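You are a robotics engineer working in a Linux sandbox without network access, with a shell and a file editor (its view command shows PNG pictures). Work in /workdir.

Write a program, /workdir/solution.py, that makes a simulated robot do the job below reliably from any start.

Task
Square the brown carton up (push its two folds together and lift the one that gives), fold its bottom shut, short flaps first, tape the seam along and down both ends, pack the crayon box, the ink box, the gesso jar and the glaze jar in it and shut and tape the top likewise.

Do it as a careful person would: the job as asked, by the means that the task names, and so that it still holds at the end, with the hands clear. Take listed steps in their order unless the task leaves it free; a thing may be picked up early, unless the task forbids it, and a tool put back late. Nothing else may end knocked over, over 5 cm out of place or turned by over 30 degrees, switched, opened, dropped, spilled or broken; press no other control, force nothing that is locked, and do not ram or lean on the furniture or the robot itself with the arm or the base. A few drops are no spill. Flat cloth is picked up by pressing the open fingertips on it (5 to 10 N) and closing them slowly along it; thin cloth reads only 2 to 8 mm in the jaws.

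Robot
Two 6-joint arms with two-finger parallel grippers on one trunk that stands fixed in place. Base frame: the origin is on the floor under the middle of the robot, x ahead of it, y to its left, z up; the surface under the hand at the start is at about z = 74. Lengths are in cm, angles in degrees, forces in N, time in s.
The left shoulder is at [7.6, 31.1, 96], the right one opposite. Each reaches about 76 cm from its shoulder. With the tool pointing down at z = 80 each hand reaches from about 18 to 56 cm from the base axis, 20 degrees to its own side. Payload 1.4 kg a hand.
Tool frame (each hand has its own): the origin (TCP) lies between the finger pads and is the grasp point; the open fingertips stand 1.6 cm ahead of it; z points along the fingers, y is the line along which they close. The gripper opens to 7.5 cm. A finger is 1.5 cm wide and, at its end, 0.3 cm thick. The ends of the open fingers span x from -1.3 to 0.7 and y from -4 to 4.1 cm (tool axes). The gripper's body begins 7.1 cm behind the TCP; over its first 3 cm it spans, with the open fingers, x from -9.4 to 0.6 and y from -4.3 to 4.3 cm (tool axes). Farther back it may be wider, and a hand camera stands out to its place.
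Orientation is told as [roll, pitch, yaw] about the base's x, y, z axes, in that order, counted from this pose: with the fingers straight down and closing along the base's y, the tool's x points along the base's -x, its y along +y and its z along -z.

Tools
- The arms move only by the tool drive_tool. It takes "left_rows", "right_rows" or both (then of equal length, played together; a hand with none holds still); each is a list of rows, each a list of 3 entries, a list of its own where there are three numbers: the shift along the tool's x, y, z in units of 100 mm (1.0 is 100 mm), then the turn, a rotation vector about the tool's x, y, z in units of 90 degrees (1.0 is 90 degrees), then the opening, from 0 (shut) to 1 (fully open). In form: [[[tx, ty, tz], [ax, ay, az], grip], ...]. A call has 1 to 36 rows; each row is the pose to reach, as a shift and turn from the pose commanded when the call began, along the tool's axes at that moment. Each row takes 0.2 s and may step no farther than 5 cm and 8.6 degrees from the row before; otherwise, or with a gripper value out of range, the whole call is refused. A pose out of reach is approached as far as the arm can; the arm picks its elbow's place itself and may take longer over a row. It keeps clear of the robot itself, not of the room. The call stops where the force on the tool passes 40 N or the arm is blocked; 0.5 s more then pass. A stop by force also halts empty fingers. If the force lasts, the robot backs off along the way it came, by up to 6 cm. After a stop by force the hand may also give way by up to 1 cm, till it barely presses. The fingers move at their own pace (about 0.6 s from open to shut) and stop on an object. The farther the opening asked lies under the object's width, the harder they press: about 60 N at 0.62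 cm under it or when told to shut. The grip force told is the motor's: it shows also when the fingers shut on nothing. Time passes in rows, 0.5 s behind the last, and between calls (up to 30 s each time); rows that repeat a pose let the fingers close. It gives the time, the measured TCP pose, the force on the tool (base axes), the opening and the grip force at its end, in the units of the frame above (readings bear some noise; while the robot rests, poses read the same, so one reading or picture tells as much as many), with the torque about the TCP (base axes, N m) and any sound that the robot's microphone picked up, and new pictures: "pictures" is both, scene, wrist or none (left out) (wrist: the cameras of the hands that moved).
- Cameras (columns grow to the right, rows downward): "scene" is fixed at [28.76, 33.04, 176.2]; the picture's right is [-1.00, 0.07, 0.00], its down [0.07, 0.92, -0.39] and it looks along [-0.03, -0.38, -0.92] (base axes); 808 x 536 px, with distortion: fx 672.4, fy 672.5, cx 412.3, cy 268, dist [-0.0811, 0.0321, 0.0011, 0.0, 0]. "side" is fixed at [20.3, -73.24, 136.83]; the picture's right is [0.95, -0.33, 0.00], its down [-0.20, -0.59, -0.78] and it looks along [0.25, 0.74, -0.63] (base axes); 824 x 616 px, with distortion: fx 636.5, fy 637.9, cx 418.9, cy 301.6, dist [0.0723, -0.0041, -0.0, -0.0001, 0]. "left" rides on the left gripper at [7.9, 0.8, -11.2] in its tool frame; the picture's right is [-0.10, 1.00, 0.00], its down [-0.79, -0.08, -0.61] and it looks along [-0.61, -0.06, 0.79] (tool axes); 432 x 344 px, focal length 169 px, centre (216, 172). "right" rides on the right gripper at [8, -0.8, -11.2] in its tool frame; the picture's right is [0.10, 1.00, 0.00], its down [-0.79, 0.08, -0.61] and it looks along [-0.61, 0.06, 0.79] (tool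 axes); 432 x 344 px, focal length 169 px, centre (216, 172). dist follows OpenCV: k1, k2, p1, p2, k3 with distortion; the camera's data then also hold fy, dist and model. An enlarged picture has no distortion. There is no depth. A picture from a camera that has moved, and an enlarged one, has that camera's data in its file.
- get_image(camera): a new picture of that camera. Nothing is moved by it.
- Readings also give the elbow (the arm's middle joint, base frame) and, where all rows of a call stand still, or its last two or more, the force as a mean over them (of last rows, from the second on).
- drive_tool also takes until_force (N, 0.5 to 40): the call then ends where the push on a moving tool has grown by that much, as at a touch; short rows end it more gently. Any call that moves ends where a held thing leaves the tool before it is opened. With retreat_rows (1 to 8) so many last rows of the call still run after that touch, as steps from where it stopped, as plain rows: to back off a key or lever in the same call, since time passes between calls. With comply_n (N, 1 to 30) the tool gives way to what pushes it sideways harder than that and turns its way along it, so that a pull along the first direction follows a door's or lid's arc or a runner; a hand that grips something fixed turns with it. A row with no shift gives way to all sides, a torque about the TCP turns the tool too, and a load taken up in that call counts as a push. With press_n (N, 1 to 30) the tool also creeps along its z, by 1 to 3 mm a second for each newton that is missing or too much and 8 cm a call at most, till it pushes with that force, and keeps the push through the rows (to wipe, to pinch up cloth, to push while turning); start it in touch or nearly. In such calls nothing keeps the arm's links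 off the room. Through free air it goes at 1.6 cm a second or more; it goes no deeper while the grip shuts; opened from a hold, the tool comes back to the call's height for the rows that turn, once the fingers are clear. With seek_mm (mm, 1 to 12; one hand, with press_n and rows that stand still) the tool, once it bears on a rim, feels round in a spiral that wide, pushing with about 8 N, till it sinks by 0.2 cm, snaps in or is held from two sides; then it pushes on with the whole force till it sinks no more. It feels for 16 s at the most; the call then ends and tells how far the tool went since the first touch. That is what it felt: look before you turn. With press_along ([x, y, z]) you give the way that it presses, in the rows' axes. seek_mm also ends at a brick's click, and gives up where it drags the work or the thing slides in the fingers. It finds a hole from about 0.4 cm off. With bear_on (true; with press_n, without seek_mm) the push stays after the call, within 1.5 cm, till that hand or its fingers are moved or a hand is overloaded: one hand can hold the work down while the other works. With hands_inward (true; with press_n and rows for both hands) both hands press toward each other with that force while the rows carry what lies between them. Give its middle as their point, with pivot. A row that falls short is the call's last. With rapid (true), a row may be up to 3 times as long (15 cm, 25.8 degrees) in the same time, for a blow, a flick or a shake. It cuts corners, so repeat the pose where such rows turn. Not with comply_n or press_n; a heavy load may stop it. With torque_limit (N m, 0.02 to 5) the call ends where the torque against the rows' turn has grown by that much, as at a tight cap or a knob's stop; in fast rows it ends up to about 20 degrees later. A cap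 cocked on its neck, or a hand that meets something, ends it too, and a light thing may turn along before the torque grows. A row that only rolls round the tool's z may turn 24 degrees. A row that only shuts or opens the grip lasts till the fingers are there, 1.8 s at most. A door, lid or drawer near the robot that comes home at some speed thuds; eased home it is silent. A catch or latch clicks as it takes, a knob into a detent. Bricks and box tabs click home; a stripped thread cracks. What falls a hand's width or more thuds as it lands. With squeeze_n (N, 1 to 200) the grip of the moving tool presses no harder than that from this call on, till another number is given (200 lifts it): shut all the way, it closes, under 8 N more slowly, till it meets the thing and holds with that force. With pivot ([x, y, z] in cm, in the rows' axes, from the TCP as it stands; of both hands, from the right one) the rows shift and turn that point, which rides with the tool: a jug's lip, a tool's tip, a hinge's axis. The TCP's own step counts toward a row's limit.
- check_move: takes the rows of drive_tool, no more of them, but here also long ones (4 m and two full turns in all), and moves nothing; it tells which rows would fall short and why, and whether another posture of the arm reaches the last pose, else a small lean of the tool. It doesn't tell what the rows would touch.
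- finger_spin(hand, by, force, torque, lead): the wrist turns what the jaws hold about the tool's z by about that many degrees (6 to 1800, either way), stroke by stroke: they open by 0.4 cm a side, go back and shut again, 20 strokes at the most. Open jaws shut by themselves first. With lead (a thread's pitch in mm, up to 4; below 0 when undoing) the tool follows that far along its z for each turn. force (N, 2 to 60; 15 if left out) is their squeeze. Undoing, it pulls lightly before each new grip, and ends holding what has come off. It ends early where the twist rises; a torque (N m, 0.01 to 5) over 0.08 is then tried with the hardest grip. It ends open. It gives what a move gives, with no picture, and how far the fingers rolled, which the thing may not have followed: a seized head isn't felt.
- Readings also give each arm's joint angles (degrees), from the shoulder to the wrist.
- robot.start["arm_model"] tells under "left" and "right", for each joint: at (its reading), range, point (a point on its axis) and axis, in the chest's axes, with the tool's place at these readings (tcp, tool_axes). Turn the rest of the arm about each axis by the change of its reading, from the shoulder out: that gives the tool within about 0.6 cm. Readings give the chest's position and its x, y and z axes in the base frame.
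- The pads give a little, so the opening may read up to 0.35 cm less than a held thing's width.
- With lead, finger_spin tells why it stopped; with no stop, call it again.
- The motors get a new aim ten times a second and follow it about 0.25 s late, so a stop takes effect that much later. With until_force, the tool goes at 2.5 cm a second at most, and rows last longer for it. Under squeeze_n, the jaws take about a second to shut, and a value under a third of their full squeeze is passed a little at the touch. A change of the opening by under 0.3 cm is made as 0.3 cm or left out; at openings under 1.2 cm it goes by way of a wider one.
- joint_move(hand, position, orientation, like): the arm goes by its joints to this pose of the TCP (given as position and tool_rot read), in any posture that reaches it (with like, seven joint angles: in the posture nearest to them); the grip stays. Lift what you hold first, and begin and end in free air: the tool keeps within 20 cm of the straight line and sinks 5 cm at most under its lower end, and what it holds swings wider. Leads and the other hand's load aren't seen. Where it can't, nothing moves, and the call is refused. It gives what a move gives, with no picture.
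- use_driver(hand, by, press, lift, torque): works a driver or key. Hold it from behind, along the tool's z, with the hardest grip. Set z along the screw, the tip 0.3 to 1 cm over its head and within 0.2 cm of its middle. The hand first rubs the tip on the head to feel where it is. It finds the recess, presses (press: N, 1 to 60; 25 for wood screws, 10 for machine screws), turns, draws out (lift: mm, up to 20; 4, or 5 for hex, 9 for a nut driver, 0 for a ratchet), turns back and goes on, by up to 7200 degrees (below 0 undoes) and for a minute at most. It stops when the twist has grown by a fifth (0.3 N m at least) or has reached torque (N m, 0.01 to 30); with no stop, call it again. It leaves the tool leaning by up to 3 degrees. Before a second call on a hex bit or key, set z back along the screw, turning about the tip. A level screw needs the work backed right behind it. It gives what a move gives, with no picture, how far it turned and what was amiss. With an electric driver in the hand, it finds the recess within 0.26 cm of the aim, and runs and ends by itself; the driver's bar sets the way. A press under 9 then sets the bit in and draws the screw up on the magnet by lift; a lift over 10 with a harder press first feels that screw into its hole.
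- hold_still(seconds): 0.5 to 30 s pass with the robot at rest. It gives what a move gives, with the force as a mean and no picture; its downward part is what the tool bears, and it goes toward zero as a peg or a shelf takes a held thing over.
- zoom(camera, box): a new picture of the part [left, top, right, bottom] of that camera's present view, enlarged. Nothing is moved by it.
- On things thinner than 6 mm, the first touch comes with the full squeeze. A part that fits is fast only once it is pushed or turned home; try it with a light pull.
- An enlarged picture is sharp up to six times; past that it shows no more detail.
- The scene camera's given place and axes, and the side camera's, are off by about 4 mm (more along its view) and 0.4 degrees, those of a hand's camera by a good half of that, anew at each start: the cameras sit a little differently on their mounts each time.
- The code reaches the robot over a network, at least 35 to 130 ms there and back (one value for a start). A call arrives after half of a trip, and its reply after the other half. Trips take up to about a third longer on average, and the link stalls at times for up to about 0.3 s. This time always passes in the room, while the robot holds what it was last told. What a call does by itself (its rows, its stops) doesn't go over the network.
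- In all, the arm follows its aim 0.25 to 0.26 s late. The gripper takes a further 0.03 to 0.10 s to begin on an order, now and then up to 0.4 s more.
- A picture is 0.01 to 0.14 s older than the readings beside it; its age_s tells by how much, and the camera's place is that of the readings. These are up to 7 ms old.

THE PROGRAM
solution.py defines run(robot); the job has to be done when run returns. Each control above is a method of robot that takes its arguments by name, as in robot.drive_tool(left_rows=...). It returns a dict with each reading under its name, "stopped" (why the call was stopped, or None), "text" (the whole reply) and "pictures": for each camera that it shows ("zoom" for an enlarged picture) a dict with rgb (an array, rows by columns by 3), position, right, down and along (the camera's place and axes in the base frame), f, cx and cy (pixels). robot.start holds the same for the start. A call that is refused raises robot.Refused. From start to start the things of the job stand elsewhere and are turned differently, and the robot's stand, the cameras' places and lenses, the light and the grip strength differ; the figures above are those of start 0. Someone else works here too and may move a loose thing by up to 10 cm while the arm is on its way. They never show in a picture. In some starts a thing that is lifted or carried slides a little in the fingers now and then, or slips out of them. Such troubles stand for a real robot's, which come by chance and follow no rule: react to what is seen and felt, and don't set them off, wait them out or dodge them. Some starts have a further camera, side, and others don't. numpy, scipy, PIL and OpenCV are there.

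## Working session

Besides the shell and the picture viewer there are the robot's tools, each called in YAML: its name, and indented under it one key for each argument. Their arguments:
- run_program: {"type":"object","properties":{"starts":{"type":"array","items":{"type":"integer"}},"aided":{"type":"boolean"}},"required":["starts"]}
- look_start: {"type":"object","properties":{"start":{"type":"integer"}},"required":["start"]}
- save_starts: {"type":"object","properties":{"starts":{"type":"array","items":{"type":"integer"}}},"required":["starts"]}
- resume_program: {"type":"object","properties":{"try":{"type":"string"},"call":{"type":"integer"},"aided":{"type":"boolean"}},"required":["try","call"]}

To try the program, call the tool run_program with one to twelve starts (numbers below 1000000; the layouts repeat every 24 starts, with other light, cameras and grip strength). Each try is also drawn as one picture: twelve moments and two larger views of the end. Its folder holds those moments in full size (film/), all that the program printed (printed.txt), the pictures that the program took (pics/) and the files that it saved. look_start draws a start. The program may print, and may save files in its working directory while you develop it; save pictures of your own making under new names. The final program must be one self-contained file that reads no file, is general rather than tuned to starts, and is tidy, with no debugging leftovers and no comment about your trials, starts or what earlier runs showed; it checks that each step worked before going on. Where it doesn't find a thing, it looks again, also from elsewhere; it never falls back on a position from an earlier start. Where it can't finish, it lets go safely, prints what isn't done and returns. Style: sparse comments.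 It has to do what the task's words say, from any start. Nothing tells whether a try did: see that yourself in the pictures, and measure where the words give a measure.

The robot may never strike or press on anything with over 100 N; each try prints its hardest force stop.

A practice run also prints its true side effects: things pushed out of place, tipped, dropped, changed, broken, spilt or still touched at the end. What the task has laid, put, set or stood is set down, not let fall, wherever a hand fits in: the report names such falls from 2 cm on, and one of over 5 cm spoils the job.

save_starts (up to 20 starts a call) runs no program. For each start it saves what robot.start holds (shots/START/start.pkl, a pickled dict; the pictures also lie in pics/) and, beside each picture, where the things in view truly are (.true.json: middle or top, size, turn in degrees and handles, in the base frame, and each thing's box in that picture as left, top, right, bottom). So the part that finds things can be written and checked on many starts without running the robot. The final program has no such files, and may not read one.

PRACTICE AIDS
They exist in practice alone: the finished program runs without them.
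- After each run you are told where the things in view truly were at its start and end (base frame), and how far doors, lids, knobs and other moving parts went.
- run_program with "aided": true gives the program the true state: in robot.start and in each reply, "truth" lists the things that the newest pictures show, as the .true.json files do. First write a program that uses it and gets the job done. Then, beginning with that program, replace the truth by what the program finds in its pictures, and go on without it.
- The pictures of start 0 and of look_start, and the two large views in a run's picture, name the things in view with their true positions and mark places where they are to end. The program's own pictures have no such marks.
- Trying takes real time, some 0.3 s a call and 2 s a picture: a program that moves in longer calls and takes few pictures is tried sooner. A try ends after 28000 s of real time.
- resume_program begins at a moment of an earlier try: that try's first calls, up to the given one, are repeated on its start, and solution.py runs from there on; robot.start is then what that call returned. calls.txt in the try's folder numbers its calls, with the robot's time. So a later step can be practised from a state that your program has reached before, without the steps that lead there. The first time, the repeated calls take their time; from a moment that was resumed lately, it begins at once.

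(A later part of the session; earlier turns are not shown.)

```bash
cd /workdir && cat src/c_rig.py src/k_job.py
```

```text
# ---------------------------------------------------------------- moving and looking

TRUNK = [Block(np.eye(4), [-8, -46, 0], [16.4, 46, 86]), Block(np.eye(4), [-8, -3.5, 0], [-1.5, 3.5, 200])]
PARK = {'left': tool([22, 58, 100], 40, 20), 'right': tool([22, -55, 100], -40, 20)}


def between(last, station, count):
    return [{side: blend(last[side], T, (i + 1) / count) for side, T in station.items()} for i in range(count)]


def spaced(last, stations, cm, deg):
    """Steps of at most that size from the hands' last poses through the stations."""
    steps = []
    for station in stations:
        steps += between(last, station, int((np.array([apart(last[side], T) for side, T in station.items()]) / [cm, deg]).max()) + 1)
        last = station
    return steps


class Rig:
    """The robot, spoken to in calibrated poses."""

    def __init__(self, robot):
        self.robot, self.now = robot, robot.start
        self.arm = {side: Arm(side) for side in SIGN}
        self.sent = {side: self.reading(side) for side in SIGN}
        self.grip = {side: min(1.0, self.width(side) / SPAN) for side in SIGN}
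        self.load, self.weight, self.aims = dict.fromkeys(SIGN), dict.fromkeys(SIGN, (ZERO, ZERO)), {}
        self.adrift, self.stop = set(), {}
        self.lens = {camera: View(robot.start['pictures'][camera]) for camera in ('scene', *SIGN)}
        self.mount = {side: inv(self.sent[side]) @ self.lens[side].T for side in SIGN}
        self.scene_error = np.eye(4)
        self.heard = ''

    def reading(self, side):
        R = Rotation.from_euler('xyz', self.now[side + '_tool_rot'], degrees=True).as_matrix()
        return pose(self.now[side + '_position'], R @ DOWN)

    def tcp(self, side):
        return self.arm[side].from_readings(self.reading(side), self.sent[side])

    def aim(self, side):
        return self.aims[side] if side in self.aims else self.tcp(side)

    def width(self, side):
        return self.now[side + '_grip_width']

    def balls(self, side, loaded=True):
        arm = self.arm[side]
        return arm.balls(arm.joints(self.tcp(side)), min(1.0, self.width(side) / SPAN), self.load[side] if loaded else None)

    def play(self, steps, **options):
        """Sends the hands through their poses, a step to a row, bearing what they carry."""
        told = [{side: self.arm[side].to_readings(self.arm[side].pushing(T, self.weight[side])) for side, T in step.items()} for step in steps]
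        told, self.heard = spaced(self.sent, told, 4.9, 8.5), ''
        while told:
            batch, told = told[:36], told[36:]
            rows = {side + '_rows': [[(D[:3, 3] / 10).tolist(), (rotvec(D[:3, :3]) / 90).tolist(), float(self.grip[side])]
                                     for D in (inv(self.sent[side]) @ step[side] for step in batch)] for side in batch[0]}
            try:
                self.now = self.robot.drive_tool(pictures='none', **rows, **options)
            except self.robot.Refused as refusal:
                raise Trouble(f'a move was refused: {refusal}')
            self.heard += str(self.now.get('heard') or '')
            self.stop.update({side: self.tcp(side) for side in SIGN if self.now['stopped'] or self.width(side) > 1})
            short = np.zeros(2)
            if self.now['stopped'] or 'out of reach' in self.now['text']:
                short = np.array(re.findall(r'short by ([\d.]+) cm and ([\d.]+) deg', self.now['text']) or [(9, 9)], float)
                self.adrift = set(SIGN)
            if self.now['stopped'] or (short > [1, 3]).any():
                self.sent.update({side: self.reading(side) for side in batch[0]})
                self.aims.update({side: self.tcp(side) for side in batch[0]})
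                raise Trouble(f'a move was cut short: {self.now["stopped"] or "out of reach"}')
            self.sent.update(batch[-1])
        self.aims.update(steps[-1])

    def glide(self, *stations, cm=2.5, deg=6.0, rest=0, **options):
        """Straight moves through the stations, each a pose for one hand or both."""
        for station in stations:
            for side, T in station.items():
                if self.arm[side].margin(self.arm[side].joints(T)) < 0:
                    raise Trouble(f'a pose is out of reach of the {side} arm')
        steps = [{side: self.aim(side) for side in SIGN}]
        for step in spaced(steps[0], stations, cm, deg):
            # A stretched arm has to swing its elbow far for a short step, and would stray if it hurried.
            last = steps[-1]
            swing = max(abs(self.arm[side].joints(T) - self.arm[side].joints(last[side]))[:3].max() for side, T in step.items())
            steps += between(last, step, int(swing / (4 * cm)) + 1)
        self.play(steps[1:] + steps[-1:] * rest, **options)

    def settle(self, poses, points, within=0.07):
        """Corrects the aims until each hand's point stands where its pose has it. Returns the corrections."""
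        trims = dict.fromkeys(poses, ZERO)
        for _ in range(6):
            self.glide({side: moved(T, trims[side]) for side, T in poses.items()}, cm=1.0, rest=1)
            misses = {side: at(T, points[side]) - at(self.tcp(side), points[side]) for side, T in poses.items()}
            if all(abs(miss[2]) < within and norm(miss) < 3 * within for miss in misses.values()):
                break
            trims = {side: np.clip(trims[side] + 0.8 * misses[side], -1.2, 1.2) for side in poses}
        return trims

    def jaws(self, side, grip, **options):
        self.grip[side] = grip
        self.play([{side: self.aim(side)}] * 2, **options)
        return self.width(side)

    def wait(self, seconds):
        self.now = self.robot.hold_still(seconds=seconds)

    def clearance(self, side, q, blocks, other=None, grip=None, load=None):
        balls = self.arm[side].balls(q, self.grip[side] if grip is None else grip, self.load[side] if load is None else load)
        gaps = [block.gap(balls) for block in blocks] + [block.gap(balls[:-5]) - 1 for block in TRUNK]
        return min(gaps + ([] if other is None else [ball_gap(balls, other) - 1.5]))

    def route(self, side, start, goal, blocks):
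        """Postures that lead round the blocks and the other arm."""
        arm, other = self.arm[side], self.balls(OTHER[side]) + [0, 0, 0, 3.5]
        room = lambda q: self.clearance(side, q, blocks, other)
        ends = [(q, room(q)) for q in (start, goal)]
        need = lambda q: min([3.0] + [gap - 0.3 + 0.06 * norm(q - end) for end, gap in ends])

        def free(a, b):
            shares = np.linspace(0, 1, int(abs(b - a).max() / 2.5) + 2)[1:]
            return all(room(q) >= need(q) for q in a + np.outer(shares, b - a))

        if free(start, goal):
            return [start, goal]
        random, trees = np.random.default_rng(0), ([[start]], [[goal]])
        for attempt in range(1500):
            tree, far = trees[attempt % 2], trees[1 - attempt % 2]
            q = start + (goal - start) * random.random() + random.normal(size=6) * min(45, 10 + attempt / 4)
            branch = min(tree, key=lambda b: norm(b[-1] - q))
            q = branch[-1] + (q - branch[-1]) * min(1, 40 / norm(q - branch[-1]))
            if arm.margin(q) > 5 and free(branch[-1], q):
                tree.append(branch + [q])
                link = min(far, key=lambda b: norm(b[-1] - q))
                if free(q, link[-1]):
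                    way = (tree[-1] + link[::-1])[::1 if attempt % 2 == 0 else -1]
                    short, i = way[:1], 0
                    while i < len(way) - 1:
                        i = next(j for j in range(len(way) - 1, i, -1) if j == i + 1 or free(way[i], way[j]))
                        short.append(way[i])
                    return short
        raise Trouble(f'the {side} arm finds no free way')

    def travel(self, side, T, blocks, cm=3.8, deg=7.5):
        arm = self.arm[side]
        if arm.margin(arm.joints(T)) < 0:
            raise Trouble(f'a pose is out of reach of the {side} arm')
        way = self.route(side, arm.joints(self.aim(side)), arm.joints(T), blocks)
        path = []
        for a, b in zip(way, way[1:]):
            probe = [arm.place(q) for q in np.linspace(a, b, 11)]
            count = int(10 * (np.array([apart(A, B) for A, B in zip(probe, probe[1:])]) / [cm, deg]).max()) + 1
            path += [arm.place(q) for q in np.linspace(a, b, count + 1)[1:]]
        self.play([{side: T} for T in path + path[-1:]])
        if side in self.adrift:
            self.anchor(side)

    def anchor(self, side):
        """After a stop the pose that the arm was last told is unknown; an absolute move sets it anew."""
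        T = self.sent[side]
        angles = Rotation.from_matrix(T[:3, :3] @ DOWN).as_euler('xyz', degrees=True)
        try:
            self.now = self.robot.joint_move(hand=side, position=T[:3, 3].tolist(), orientation=angles.tolist(),
                                             like=list(self.now[side + '_joint angles']))
            self.adrift.discard(side)
        except self.robot.Refused:
            pass

    def camera_pose(self, camera):
        if camera == 'scene':
            return self.lens[camera].T @ self.scene_error
        return self.tcp(camera) @ self.mount[camera] @ self.arm[camera].mount

    def view(self, camera, target=None, radius=None):
        """A new picture; with a target, enlarged to that radius round it."""
        T = self.camera_pose(camera)
        if target is None:
            picture = self.robot.get_image(camera=camera)['pictures'][camera]
        else:
            whole = self.lens[camera].at(T)
            half = np.clip(radius * whole.scale(target) / whole.size[1], 0.08, 0.5) * whole.size
            middle = np.clip(whole.pixels(target), half, whole.size - half)
            box = np.r_[middle - half, middle + half].astype(int).tolist()
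            picture = self.robot.zoom(camera=camera, box=box)['pictures']['zoom']
        return View(picture, T, np.vstack([self.balls(side, False) for side in SIGN]))




# ---------------------------------------------------------------- the job

class Job(Packer):
    def insist(self, act):
        """Repeats an action that does no harm when done again, until it runs through."""
        for _ in range(2):
            try:
                return act()
            except Trouble as trouble:
                print(f'Once more: {trouble}.')
                self.withdraw()
        return act()

    def achieve(self, act, done, tries=4):
        """Repeats an action until a look shows that it has worked."""
        for _ in range(tries):
            try:
                act()
            except Trouble as trouble:
                print(f'Trying again: {trouble}.')
                self.insist(self.recover)
            if self.insist(done):
                return
        raise Trouble('it did not work in several tries')

    def square_up(self):
        def done():
            self.inspect(corner=True)
            return abs(self.carton.x[4] - 90) < 8
        self.achieve(self.square, done)

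    def straighten(self):
        def done():
            self.inspect()
            return abs(self.carton.x[2]) < 15
        self.achieve(lambda: self.turn(self.spots(self.carton.lying), False), done)

    def tip(self, spots=None):
        carton, before = self.carton, deepcopy(self.carton)

        def act():
            if abs(carton.x[2]) > 15:
                self.straighten()
            before.x = carton.x.copy()
            self.turn(spots() if spots else self.spots(not carton.lying), True)

        def done():
            views = self.look_round(carton.shape().middle, 30)
            for guess in (carton, before):
                guess.x = guess.fit(views, 11, 60)[0]
            note('tip', carton.shape().explains(views), before.shape().explains(views))
            if before.shape().explains(views) > carton.shape().explains(views):
                carton.x, carton.lying, carton.lower = before.x.copy(), before.lying, before.lower
            self.see(carton, 2, views)
            return carton.lying != before.lying
        self.achieve(act, done)

    def stand_up(self):
        self.tip(self.packing_spots)

    def short_flaps(self):
        def done():
            self.inspect(SHORT)
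            return min(self.carton.x[5 + flap] for flap in SHORT) > 50
        self.achieve(self.fold_short_flaps, done)

    def near_flap(self):
        def done():
            self.inspect(LONG)
            return self.carton.x[5 + NEAR] > 33
        self.achieve(lambda: self.fold_long_flap(NEAR), done)

    def far_flap(self):
        def done():
            self.inspect(LONG)
            return self.carton.x[5 + FAR] > 33
        self.achieve(lambda: self.fold_long_flap(FAR, self.taping_spot), done)

    def seal(self):
        self.achieve(self.tape, self.seam_taped, 8)
        self.taped = True

    def pack_next(self):
        count = len(self.loose)
        self.achieve(lambda: self.pack(self.loose[0]), lambda: len(self.loose) < count, 8)

    def return_gun(self):
        def done():
            self.see(self.gun)
            shift, turn = apart(self.gun.frame(), self.gun.frame(self.gun_home))
            return shift < 2 and turn < 10
        self.achieve(lambda: self.slide_gun(lambda: self.gun_home), done)
        self.park(*SIGN)

    def give_up(self):
        for tidy in (self.recover, self.return_gun if self.gun_home is not None else lambda: self.park(*SIGN)):
            try:
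                tidy()
            except (Trouble, self.rig.robot.Refused) as trouble:
                print(f'While letting go: {trouble}.')


STEPS = [('find the things', Job.survey), ('square the carton up', Job.square_up), ('turn its bottom up', Job.tip),
         ('fold the short bottom flaps', Job.short_flaps), ('fold the near bottom flap', Job.near_flap), ('fold the far bottom flap', Job.far_flap),
         ('tape the bottom', Job.seal), ('set the carton straight', Job.straighten), ('lay it on its side', Job.tip), ('stand it up', Job.stand_up),
         *[(f'pack the {name}', Job.pack_next) for name in SLOTS],
         ('fold the short top flaps', Job.short_flaps), ('fold the near top flap', Job.near_flap), ('fold the far top flap', Job.far_flap),
         ('tape the top', Job.seal), ('put the tape gun back', Job.return_gun)]


def run(robot):
    job = Job(robot)
    for count, (_, step) in enumerate(STEPS):
        try:
            step(job)
        except (Trouble, robot.Refused) as trouble:
            print(f'Giving up: {trouble}. Not done: {", ".join(what for what, _ in STEPS[count:])}.')
            return job.give_up()
    print('The carton is packed and taped.')
```

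```bash
cd /workdir && cat src/a_geometry.py src/b_view.py
```

```text
"""Squares up a carton, tapes its bottom, packs the paint kit in it and tapes the top.

Lengths are in cm, angles in degrees, forces in N. Poses are 4 x 4 matrices in the base frame,
as the cameras see it once arms and cameras have been calibrated against each other.
"""
import re
from copy import deepcopy
from itertools import product

import cv2
import numpy as np
from scipy import ndimage
from scipy.spatial.transform import Rotation

EX, EY, EZ = np.eye(3)
ZERO = np.zeros(3)
DOWN = np.diag([-1.0, 1.0, -1.0])
SIGN = {'left': 1.0, 'right': -1.0}
OTHER = {'left': 'right', 'right': 'left'}


class Trouble(Exception):
    """A step did not go as planned."""


# ---------------------------------------------------------------- geometry

def norm(v):
    return np.linalg.norm(v, axis=-1)


def unit(v):
    return np.asarray(v, float) / norm(v)[..., None]


def sin(a):
    return np.sin(np.radians(a))


def cos(a):
    return np.cos(np.radians(a))


def bearing(v):
    return np.degrees(np.arctan2(v[1], v[0]))


def wrap(a, period=360.0):
    return (a + period / 2) % period - period / 2


def rot(axis, angle=1.0):
    return cv2.Rodrigues(np.asarray(axis, float) * np.radians(angle))[0]


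def rotvec(R):
    return np.degrees(Rotation.from_matrix(R).as_rotvec())


def pose(p=(0, 0, 0), R=np.eye(3)):
    T = np.eye(4)
    T[:3, :3], T[:3, 3] = R, p
    return T


def level(p, yaw=0.0):
    return pose(p, rot(EZ, yaw))


def nudge(x):
    return pose(x[:3], rot(x[3:]))


def inv(T):
    return pose(-T[:3, :3].T @ T[:3, 3], T[:3, :3].T)


def at(T, p):
    return np.asarray(p, float) @ T[:3, :3].T + T[:3, 3]


def moved(T, shift):
    return pose(T[:3, 3] + shift, T[:3, :3])


def apart(A, B):
    """The distance and the turn between two poses."""
    trace = np.trace(A[:3, :3].T @ B[:3, :3])
    return norm(A[:3, 3] - B[:3, 3]), np.degrees(np.arccos(np.clip((trace - 1) / 2, -1, 1)))


def blend(A, B, s):
    return pose(A[:3, 3] * (1 - s) + B[:3, 3] * s, A[:3, :3] @ rot(rotvec(A[:3, :3].T @ B[:3, :3]), s))


def axes(z, x):
    z = unit(z)
    x = unit(x - z * np.dot(x, z))
    return np.column_stack([x, np.cross(z, x), z])


def tool(p, yaw=0.0, pitch=0.0, roll=0.0, twist=0.0, point=(0, 0, 0)):
    """The tool with its `point` at p; from straight down, pitch points it ahead and roll to the left."""
    R = rot(EZ, yaw) @ rot(EY, -pitch) @ rot(EX, roll) @ DOWN @ rot(EZ, twist)
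    return pose(p - R @ point, R)


def carried(T, balls):
    return np.column_stack([at(T, balls[:, :3]), balls[:, 3]])


def beads(a, b, radius, count):
    return np.column_stack([np.linspace(a, b, count), np.full(count, radius)])


def ball_gap(A, B):
    return (norm(A[:, None, :3] - B[None, :, :3]) - A[:, None, 3] - B[None, :, 3]).min()


class Block:
    """A box to keep clear of."""

    def __init__(self, T, low, high):
        self.back, self.low, self.high = inv(T), np.array(low, float), np.array(high, float)

    def gap(self, balls):
        P = at(self.back, balls[:, :3])
        out = np.maximum(self.low - P, P - self.high)
        return (norm(np.maximum(out, 0)) + np.minimum(out.max(1), 0) - balls[:, 3]).min()


# ---------------------------------------------------------------- arms

FINGER = np.array([(0, 0.15, 1.1, 0.55), (-0.6, 0.4, -0.6, 1.0), (-0.8, 0.7, -2.6, 1.3), (-3.0, 0.7, -2.8, 1.2),
                   (-1.0, 1.2, -5.2, 1.6), (-5.0, 1.0, -4.8, 1.5), (-8.2, 1.2, -6.2, 1.7)])
PALM = np.array([(x, y, -8.2, 2.0) for x in (-7.6, -4.4, -1.2) for y in (-2.6, 2.6)]
                + [(-4.4, 0, -12, 3.2), (-4.4, 0, -16.6, 3.8), (8.5, 0, -12, 2.4), (5, 0, -13.2, 1.2), (1.5, 0, -14, 1.2)])
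SPAN = 7.5
TIP = np.array([0, 0, 1.6])


def hand_balls(grip):
    finger = FINGER + [0, grip * SPAN / 2, 0, 0]
    return np.vstack([finger, finger * [1, -1, 1, 1], PALM])


class Arm:
    """Kinematics, softness and calibration of one arm. Joints: turn, shoulder, elbow, pitch, swing, roll."""
    UPPER, FORE, BEND, WRIST, HAND, OFFSET = 26.4, 25.22, 13.76, 7.39, 16.64, 4.39
    LOW = np.array([-148.0, -88, 24, -88, 2, -118])
    HIGH = np.array([173.0, 118, 175, 88, 178, 118])
    # Degrees per N m: what the motors give, and what gives behind them without showing in the readings.
    GIVE = np.degrees(1 / np.array([350, 350, 350, 13.5, 13.5, 10]))
    FLEX = np.array([0, 0.04, 0.04, 0.25, 0.75, 1.0])

    def __init__(self, side):
        self.sign = -SIGN[side]
        self.base = np.array([6.0, 30.0 * SIGN[side], 96.0])
        self.calibrate(np.zeros(18))

    def calibrate(self, x):
        self.offsets, self.mount = x[:6], nudge(x[6:12])
        self.stand = pose(self.base) @ nudge(x[12:]) @ pose(-self.base)

    def links(self, q):
        """A point on each joint's axis, those axes and the tool, for an ideal arm."""
        s, turned = self.sign, rot(EZ, self.sign * q[0])
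        pitched = turned @ rot(EY, q[1] + q[2] + q[3])
        shoulder = self.base + 2.0 * turned[:, 0]
        elbow = shoulder + self.UPPER * turned @ rot(EY, q[1])[:, 2]
        wrist = elbow + self.FORE * turned @ rot(EY, q[1] + q[2] - self.BEND)[:, 2]
        swing = wrist + self.WRIST * pitched[:, 2]
        R = pitched @ rot(EX, s * (q[4] - 90)) @ rot(EZ, s * q[5])
        return (np.array([self.base, shoulder, elbow, wrist, swing, swing]),
                np.array([s * EZ, *[turned[:, 1]] * 3, s * pitched[:, 0], s * R[:, 2]]),
                pose(swing + R @ [self.OFFSET, 0, self.HAND], R))

    def ideal_joints(self, T):
        s, R = self.sign, T[:3, :3]
        v = T[:3, 3] - R @ [self.OFFSET, 0, self.HAND] - self.base
        M = rot(EZ, -bearing(v)) @ R
        pitch = 110 + wrap(bearing([M[2, 2], M[0, 2]]) - 110)
        out, up = norm(v[:2]) - 2.0 - self.WRIST * sin(pitch), v[2] - self.WRIST * cos(pitch)
        stretch = (out ** 2 + up ** 2 - self.UPPER ** 2 - self.FORE ** 2) / (2 * self.UPPER * self.FORE)
        knee = np.degrees(np.arccos(np.clip(stretch, -1, 1)))
        shoulder = bearing([up, out]) - bearing([self.UPPER + self.FORE * cos(knee), self.FORE * sin(knee)])
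        elbow = knee + self.BEND - 100 * max(stretch - 1, 0)
        swing = 90 - s * np.degrees(np.arcsin(np.clip(M[1, 2], -1, 1)))
        return np.array([s * bearing(v), shoulder, elbow, pitch - shoulder - elbow, swing, s * bearing([M[1, 1], M[1, 0]])])

    def joints(self, T):
        return self.ideal_joints(inv(self.stand) @ T)

    def place(self, q):
        return self.stand @ self.links(q)[2]

    def sag(self, q):
        P, A, T = self.links(q)
        masses = [(1.0, (P[1] + P[2]) / 2, 2), (1.0, (P[2] + P[3]) / 2, 3), (0.5, P[4], 4), (0.9, at(T, [-3, 0, -10]), 6)]
        lever = sum(kg * (p - P) * (np.arange(6) < above)[:, None] for kg, p, above in masses)
        return self.FLEX * 0.0981 * (A[:, 1] * lever[:, 0] - A[:, 0] * lever[:, 1])

    def to_readings(self, T):
        q = self.joints(T)
        return self.links(q - self.offsets - self.sag(q))[2]

    def from_readings(self, T, command=None):
        q = self.ideal_joints(T)
        strain = 0 if command is None else (q - self.ideal_joints(command)) * self.FLEX / self.GIVE
        return self.place(q + self.offsets + self.sag(q + self.offsets) + strain)

    def pushing(self, T, *loads):
        """The aim under which the tool stands at T while it exerts each (force, point of the tool)."""
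        q = self.joints(T)
        P, A, U = self.links(q)
        torque = sum((A * np.cross(at(U, point) - P, force)).sum(1) for force, point in loads) / 100
        return self.place(q + (self.GIVE + self.FLEX) * torque) @ inv(self.stand @ U) @ T

    def margin(self, q):
        return min(np.minimum(a - self.LOW, self.HIGH - a).min() for a in (q, q - self.offsets))

    def balls(self, q, grip=0.0, load=None):
        """Hand, load, wrist motor, forearm and, as the last five, the upper arm."""
        P, A, T = self.links(q)
        hand = hand_balls(grip) if load is None else np.vstack([hand_balls(grip), load])
        motor = beads(P[4] - 5 * self.sign * A[4], P[4] - 7.5 * self.sign * A[4], 3.3, 2)
        return carried(self.stand, np.vstack([carried(T, hand), motor, beads(P[4], P[3], 4.2, 3), beads(P[3], P[2], 4.2, 6)[1:],
                                              beads(P[2], P[1], 4.8, 6)[1:]]))
# ---------------------------------------------------------------- pictures

# Ranges of hue (degrees), saturation and value.
COLOURS = {'card': ((24, 46), (60, 190), (25, 300)), 'mat': ((72, 195), (17, 140), (30, 300)),
           'blue': ((198, 268), (30, 300), (20, 300)), 'red': ((-40, 14), (45, 300), (25, 300)),
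           'yellow': ((38, 64), (120, 300), (90, 300)), 'white': ((-99, 400), (-99, 32), (195, 300)),
           'tape': ((20, 44), (110, 300), (20, 300)), 'dark': ((-99, 400), (-99, 300), (-99, 105))}


class View:
    """A picture with its camera, and the balls that stand for the robot in it."""

    def __init__(self, picture, T=None, robot=np.zeros((0, 4))):
        self.picture, self.robot = picture, robot
        self.rgb = np.ascontiguousarray(picture['rgb'], np.uint8)
        self.size = np.array(self.rgb.shape[1::-1])
        self.T = pose(picture['position'], axes(picture['along'], np.array(picture['right']))) if T is None else T
        self.eye = self.T[:3, 3]
        self.K = np.array([[picture['f'], 0, picture['cx'] - 0.5], [0, picture.get('fy', picture['f']), picture['cy'] - 0.5], [0, 0, 1]])
        self.dist = np.array(picture.get('dist', np.zeros(5)), float)
        self.cache = {}

    def at(self, T):
        return View(self.picture, T, self.robot)

    def scale(self, p):
        return self.K[0, 0] / norm(p - self.eye)

    def pixels(self, P):
        Q = (np.asarray(P) - self.eye) @ self.T[:3, :3]
        depth = np.maximum(Q[..., 2], 1e-3)
        x, y = Q[..., 0] / depth, Q[..., 1] / depth
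        if self.dist.any():
            k1, k2, p1, p2, k3 = self.dist
            r2 = np.minimum(x * x + y * y, 1.5)
            gain = 1 + r2 * (k1 + r2 * (k2 + r2 * k3))
            x, y = x * gain + 2 * p1 * x * y + p2 * (r2 + 2 * x * x), y * gain + p1 * (r2 + 2 * y * y) + 2 * p2 * x * y
        return np.stack([x * self.K[0, 0] + self.K[0, 2], y * self.K[1, 1] + self.K[1, 2]], -1)

    def rays(self, uv):
        """Directions in the camera's own axes."""
        flat = cv2.undistortPoints(np.asarray(uv, float).reshape(-1, 1, 2), self.K, self.dist).reshape(-1, 2)
        return unit(np.column_stack([flat, np.ones(len(flat))]))

    def unhidden(self):
        """1 where the robot does not cover the picture."""
        if 'unhidden' not in self.cache:
            width, height = self.size // 4
            rays = self.rays(np.mgrid[:height, :width][::-1].reshape(2, -1).T * 4 + 1.5) @ self.T[:3, :3].T
            to = self.robot[:, :3] - self.eye
            far = norm(to) > self.robot[:, 3] + 2.5
            limit = np.sqrt(1 - ((self.robot[far, 3] + 0.3) / norm(to[far])) ** 2)
            free = (rays @ unit(to[far]).T < limit).all(1).reshape(height, width)
            self.cache['unhidden'] = cv2.resize(free.astype(np.float32), tuple(self.size))
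        return self.cache['unhidden']

    def colour(self, name):
        """From -1 to 1: how well each pixel has that colour; 0 where the robot is in the way."""
        if name not in self.cache:
            hsv = cv2.cvtColor(cv2.GaussianBlur(self.rgb, (0, 0), 1.0), cv2.COLOR_RGB2HSV).astype(np.float32)
            hsv[..., 0] = (2 * hsv[..., 0] + 60) % 360 - 60
            low, high = np.array(COLOURS[name], np.float32).T
            depth = np.minimum(hsv - low, high - hsv) / np.float32([4, 12, 12])
            self.cache[name] = np.clip(depth.min(2), -1, 1) * self.unhidden()
        return self.cache[name]

    def edges(self, blur):
        """Edges as the cosine and sine of twice their direction, spread by `blur` pixels."""
        if 'edges' not in self.cache:
            smooth = cv2.GaussianBlur(self.rgb.astype(np.float32), (0, 0), 1.1)
            dx, dy = cv2.Sobel(smooth, -1, 1, 0), cv2.Sobel(smooth, -1, 0, 1)
            channel = (dx ** 2 + dy ** 2).argmax(2)[..., None]
            dx, dy = (np.take_along_axis(d, channel, 2)[..., 0] for d in (dx, dy))
            strength, angle = cv2.cartToPolar(dx, dy)
            ridge = cv2.Canny(np.int16(4 * dx), np.int16(4 * dy), 20, 40, L2gradient=True) > 0
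            weight = ridge * strength ** 2 / (strength ** 2 + 22 ** 2) / np.maximum(abs(np.cos(angle)), abs(np.sin(angle)))
            self.cache['edges'] = -np.dstack([np.cos(2 * angle), np.sin(2 * angle)]) * (weight * self.unhidden())[..., None]
        blur = max(1.0, round(2 * blur) / 2)
        if blur not in self.cache:
            spread = cv2.GaussianBlur(self.cache['edges'], (0, 0), blur) * (2.5 * blur)
            self.cache[blur] = (spread / (1 + norm(spread) ** 4)[..., None] ** 0.25).astype(np.float32)
        return self.cache[blur]

    def sample(self, layer, P):
        return cv2.remap(layer, self.pixels(P).astype(np.float32), None, cv2.INTER_LINEAR)


class Solid:
    """A convex prism with points strewn along its edges and over its ends."""

    def __init__(self, outline, z0, z1, colour, step):
        A = np.array(outline, float)
        D = np.roll(A, -1, 0) - A
        out = unit(np.column_stack([D[:, 1], -D[:, 0], np.zeros(len(A))]))
        self.planes = np.vstack([np.column_stack([out, -(out[:, :2] * A).sum(1)]), [0, 0, 1, -z1], [0, 0, -1, z0]])
        lines = [(np.r_[a, z], np.r_[d, 0]) for a, d in zip(A, D) for z in (z0, z1)]
        if len(A) == 4:
            lines += [(np.r_[a, z0], (z1 - z0) * EZ) for a in A]
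        edges = [(a + s * d, unit(d)) for a, d in lines for n in [round(norm(d) / step + 0.1)] for s in (np.arange(n) + 0.5) / n]
        self.edges, self.along = np.array(edges).transpose(1, 0, 2)
        low, high = A.min(0), A.max(0)
        counts = np.ceil((high - low) / (2 * step)).astype(int)
        grid = low + (high - low) * (np.array(list(np.ndindex(*counts))) + 0.5) / counts
        grid = grid[(grid @ self.planes[:-2, :2].T + self.planes[:-2, 3] < -0.1).all(1)]
        self.faces = np.array([np.r_[p, z] for p in grid for z in (z0, z1)] if colour else []).reshape(-1, 3)
        self.colour = colour


def slab(low, high, colour, step):
    return Solid([low[:2], (high[0], low[1]), high[:2], (low[0], high[1])], low[2], high[2], colour, step)


def drum(middle, radius, z0, z1, colour, step):
    turns = np.linspace(0, 360, max(8, round(6 * radius / step)), endpoint=False)
    return Solid(np.array(middle) + radius * np.column_stack([cos(turns), sin(turns)]), z0, z1, colour, step)


class Shape:
    """Placed solids, to be compared with pictures."""

    def __init__(self, parts, screens=()):
        self.edges = np.vstack([at(T, solid.edges) for solid, T in parts])
        self.along = np.vstack([solid.along @ T[:3, :3].T for solid, T in parts])
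        self.faces = np.vstack([at(T, solid.faces) for solid, T in parts])
        self.colours = np.array([solid.colour for solid, _ in parts for _ in solid.faces])
        planes = [solid.planes @ inv(T) for solid, T in [*parts, *screens]]
        self.planes, self.firsts = np.vstack(planes), np.cumsum([0] + [len(p) for p in planes[:-1]])
        self.middle = self.edges.mean(0)

    def gap(self, balls):
        outside = self.planes[:, :3] @ balls[:, :3].T + self.planes[:, 3:]
        return (np.maximum.reduceat(outside, self.firsts) - balls[:, 3]).min()

    def visible(self, P, eye):
        outside = self.planes[:, :3] @ P.T + self.planes[:, 3:] + 0.04
        rate = self.planes[:, :3] @ (eye - P).T
        reach = -outside / np.where(rate == 0, 1e-9, rate)
        enter = np.maximum.reduceat(np.where(rate < 0, reach, 0), self.firsts)
        leave = np.minimum.reduceat(np.where(rate >= 0, reach, 1), self.firsts)
        return (np.maximum(enter, 0) >= np.minimum(leave, 1)).all(0)

    def matches(self, view, blur, shifts):
        """The edge points in sight, how much of an edge each stands for, and for each shift how well each is matched."""
        seen = self.visible(self.edges, view.eye)
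        P, scale = self.edges[seen], view.scale(self.middle)
        if not len(P):
            return P, np.zeros(0), np.zeros((len(shifts), 0)), np.zeros((len(shifts), 0))
        run = (view.pixels(P + 0.01 * self.along[seen]) - view.pixels(P)) / (0.01 * scale)
        angle = 2 * np.arctan2(run[:, 1], run[:, 0])
        found = view.sample(view.edges(blur * scale), P + shifts[:, None])
        return (P, np.minimum(1, 1.5 * norm(run)), found[..., 0] * np.cos(angle) + found[..., 1] * np.sin(angle),
                view.sample(view.unhidden(), P + shifts[:, None]))

    def compare(self, view, blur, shifts=np.zeros((1, 3))):
        """For each shift: the match of edges, that of colours, and the share of the shape that is in sight."""
        _, weight, match, sight = self.matches(view, blur, shifts)
        colour, seen = np.zeros(len(shifts)), self.visible(self.faces, view.eye)
        for name in set(self.colours[seen]):
            P = self.faces[seen & (self.colours == name)]
            colour = colour + view.sample(view.colour(name), P + shifts[:, None]).sum(1) / len(self.faces)
        return np.array([match @ weight / len(self.edges), colour, sight @ weight / len(self.edges)])

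    def explains(self, views):
        """The length of the pictures' edges that it accounts for, each counted once, less what it wrongly expects."""
        total = 0.0
        for view in views:
            P, _, match, sight = self.matches(view, 0.25, np.zeros((1, 3)))
            uv = view.pixels(P) / view.scale(self.middle)
            total += ((match - 0.3 * sight) / np.maximum(1 - norm(uv[:, None] - uv), 0).sum(1)).sum()
        return total

    def score(self, views, blur, shifts=np.zeros((1, 3))):
        return sum([1, 0.5, -0.15] @ self.compare(view, blur, shifts) * min(1, view.scale(self.middle) / 7) for view in views)

    def quality(self, views):
        """The share of the edges in sight that is found, likewise of the colour, and how much is in sight."""
        edge, colour, sight = sum(self.compare(view, 0.15)[:, 0] for view in views)
        return edge / max(sight, 1e-3), colour / max(sight, 1e-3), sight


def clearest(shape, views, count):
    worth = lambda view: shape.compare(view, 0.4)[2, 0] * min(view.scale(shape.middle), 9) * unit(view.eye - shape.middle)[2]
    return sorted(views, key=worth, reverse=True)[:count]


def sweep(build, guess, views, reach, turn, turn_step):
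    """The best place (x, y, yaw, ...) on a grid round the guess."""
    line = np.arange(-round(reach / 0.7), round(reach / 0.7) + 1) * 0.7
    shifts = np.array([(x, y, 0) for x in line for y in line if x * x + y * y <= (reach + 0.5) ** 2])
    best = (-np.inf, None)
    for yaw in np.arange(-round(turn / turn_step), round(turn / turn_step) + 1) * turn_step:
        x = np.array(guess, float)
        x[2] += yaw
        scores = build(x).score(views, 0.5, shifts)
        x[:2] += shifts[scores.argmax(), :2]
        best = max(best, (scores.max(), x), key=lambda entry: entry[0])
    return best[1]


def refine(build, guess, views, steps, blurs=(0.4, 0.2, 0.1)):
    """Climbs to the best match, one parameter at a time; a step of 0 leaves a parameter alone."""
    x = np.array(guess, float)
    for blur in blurs:
        best = build(x).score(views, blur)[0]
        for size in (blur, blur / 2):
            for _ in range(5):
                before = best
                for move in np.diag(np.array(steps, float) * size)[np.flatnonzero(steps)]:
                    for trial in (x + move, x - move):
                        score = build(trial).score(views, blur)[0]
                        if score > best:
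                            best, x = score, trial
                            break
                if best == before:
                    break
    return x


def colour_plan(views, name, z):
    """How far the views agree on a colour at height z, on a grid of 1 cm. Also gives the grid's points."""
    X, Y = np.mgrid[15:95, -80:50]
    P = np.dstack([X, Y, np.full(X.shape, z)])
    steep = [np.clip(-unit(P - view.eye)[..., 2], 0, 1) ** 2 for view in views]
    votes = sum(view.sample(view.colour(name), P) * w for view, w in zip(views, steep))
    voters = sum(view.sample(view.unhidden(), P) * w for view, w in zip(views, steep))
    return (votes + voters) / 2 / (voters + 0.1), P[..., :2]
```

```bash
cd /workdir && ls; ls runs 2>/dev/null | tail -20; cat dev/lib.py; cat dev/mk2.py; cat tmp/an104.py; ls dev
```

```text
__pycache__
dev
pics
runs
shots
solution.py
src
start0
tmp
071_start322
071_start329
071_start330
071_start331
071_start333
071_start334
072_start318
073_start318
074_start409
074_start411
074_start413
074_start417
074_start419
074_start420
074_start421
074_start422
074_start423
074_start424
074_start428
074_start431
import glob,os,sys,pickle,time,json
for f in sorted(glob.glob('/workdir/src/*.py')): exec(compile(open(f).read(),f,'exec'))
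from PIL import Image, ImageDraw
sys.path.insert(0,'/workdir/tmp')
from mont import mont
np.set_printoptions(suppress=True, precision=2, linewidth=200)
def load(run):
    run=glob.glob(f'/workdir/runs/{run}*')[0] if not run.startswith('/') else run
    L=pickle.load(open(run+'/log.pkl','rb')); V=[]
    for d in L['views']:
        v=View(dict(d['pic'],rgb=cv2.imdecode(np.frombuffer(d['png'],np.uint8),1)),d['T'],d['robot']); v.tag,v.call,v.truth=d['tag'],d['call'],d['truth']; v.extra=d.get('extra'); V.append(v)
    return L,V
def plan_rgb(v,T,x0,x1,y0,y1,step):
    X,Y=np.meshgrid(np.arange(x0,x1,step),np.arange(y1,y0,-step))
    uv=v.pixels(at(T,np.dstack([X,Y,0*X]))).astype(np.float32)
    return cv2.remap(v.rgb,uv[...,0],uv[...,1],cv2.INTER_CUBIC)
def gridded(img,x0,y1,step,every=2):
    im=Image.fromarray(img); d=ImageDraw.Draw(im,'RGBA')
    for x in range(int(np.ceil(x0/every))*every,int(x0+img.shape[1]*step),every):
        c=(x-x0)/step; d.line([c,0,c,im.height],fill=(255,255,0,70)); d.text((c+2,2),f'{x}',fill=(0,0,255))
    for y in range(int(y1//every)*every,int(y1-img.shape[0]*step),-every):
        r=(y1-y)/step; d.line([0,r,im.width,r],fill=(255,255,0,70)); d.text((2,r),f'{y}',fill=(0,0,255))
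    return im
def overlay(v,shapes,margin=25,crop=True,colour=(255,0,255)):
    im=Image.fromarray(v.rgb); U=[v.pixels(s.edges[s.visible(s.edges,v.eye)]) for s in shapes]; A=np.vstack(U)
    lo=np.maximum(A.min(0)-margin,0) if crop else np.zeros(2); hi=np.minimum(A.max(0)+margin,v.size) if crop else v.size
    if (hi-lo).min()<8: lo,hi=np.zeros(2),v.size
    m=(lo+hi)/2; h=max((hi-lo)[0]/4,(hi-lo)[1]/3); lo=np.round(m-[2*h,1.5*h]); hi=np.round(m+[2*h,1.5*h])
    k=640/(hi-lo)[0]; im=im.crop((*lo,*hi)).resize((640,480),Image.BICUBIC); d=ImageDraw.Draw(im)
    for u in A: c=(u+0.5-lo)*k; d.ellipse([*(c-1.1),*(c+1.1)],fill=colour)
    return im
"""mk2.py LAST [RUN FIRST] [extra.py]"""
import sys,glob,pickle,base64
a=[x for x in sys.argv[1:] if not x.endswith('.py')]; ex=[x for x in sys.argv[1:] if x.endswith('.py')]
src=''.join(open(f).read() for f in sorted(glob.glob('/workdir/src/*.py')))+open('/workdir/dev/tail.py').read()+''.join('\n\n'+open(f).read() for f in ex)
last=int(a[0]); first=base=0; state=''
if len(a)>1:
    run=glob.glob(f'/workdir/runs/{a[1]}*')[0]; first=int(a[2])
    base,blob=pickle.load(open(run+'/log.pkl','rb'))['marks'][first]; state=base64.b64encode(blob).decode()
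    print('resume',run.split('/')[-1],'call',base)
open('/workdir/solution.py','w').write(src+f'\nFIRST, LAST, BASE, STATE = {first}, {last}, {base}, {state!r}\n')
compile(open('/workdir/solution.py').read(),'solution.py','exec')
exec(open('/workdir/dev/lib.py').read())
exec(open('/workdir/dev/tail.py').read().split('def true_state')[0].replace('import pickle','import pickle'))
START=pickle.load(open('/workdir/shots/0/start.pkl','rb'))
class Fake:
    class Refused(Exception): pass
    start=START
def job_at(run,k):
    global REC
    REC=Fake()
    blob=pickle.load(open(glob.glob(f'/workdir/runs/{run}*')[0]+'/log.pkl','rb'))['marks'][k][1]
    fresh = [Carton(), tape_gun(), Leaflet(), *[w[0] for w in goods()]]
    return thaw(pickle.loads(zlib.decompress(blob)), {}, {t.name: t for t in fresh})
if __name__=='__main__':
    j=job_at('064_start104',7)
    c=j.carton
    print(c.x,c.lower,j.leaflet.x,j.gun.x,j.front,[t.x for t in j.loose])
    goals=j.spots(False)
    print(np.array(goals[:24:2]))
    blocks=j.neighbours(c)
    for side in SIGN:
      sign=SIGN[side]; arm=j.rig.arm[side]
      for pitch,lean,swing in product((30,45,15),(40,33,48),(0,0.4)):
        out=[]
        for o,lift in ((4,4),(3,0),(0,0)):
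            K=c.frame(); p=np.array([0,sign*(LENGTH/2+BOARD+o),-1.25])
            T=tool(at(K,p)+lift*EZ,c.x[2]*(1-swing),pitch,-sign*lean,sign*12,LEAD[side])
            q=arm.joints(T); balls=arm.balls(q,0)
            out.append('m%.0f(%d) b%.1f'%(arm.margin(q),np.minimum(q-arm.LOW,arm.HIGH-q).argmin(),min(b.gap(balls) for b in blocks))+'[%d]'%np.argmin([b.gap(balls) for b in blocks])+' t%.1f'%min(b.gap(balls[:-5])-1 for b in TRUNK))
        print(side,pitch,lean,swing,*out,sep=' | ')
body.py
bot.py
cam.py
dry.py
dryall.sh
e1.py
e10.py
e11.py
e12.py
e13.py
e2.py
e3.py
e4.py
e5.py
e6.py
e7.py
e8.py
e9.py
ed.py
ends.py
extra.py
final.py
h_step.py
harvest.py
key.sh
kin.py
last.py
lg.py
lib.py
margins.py
mk.py
mk2.py
nt.sh
off.py
ov.py
replay.py
tail.py
x1.py
```

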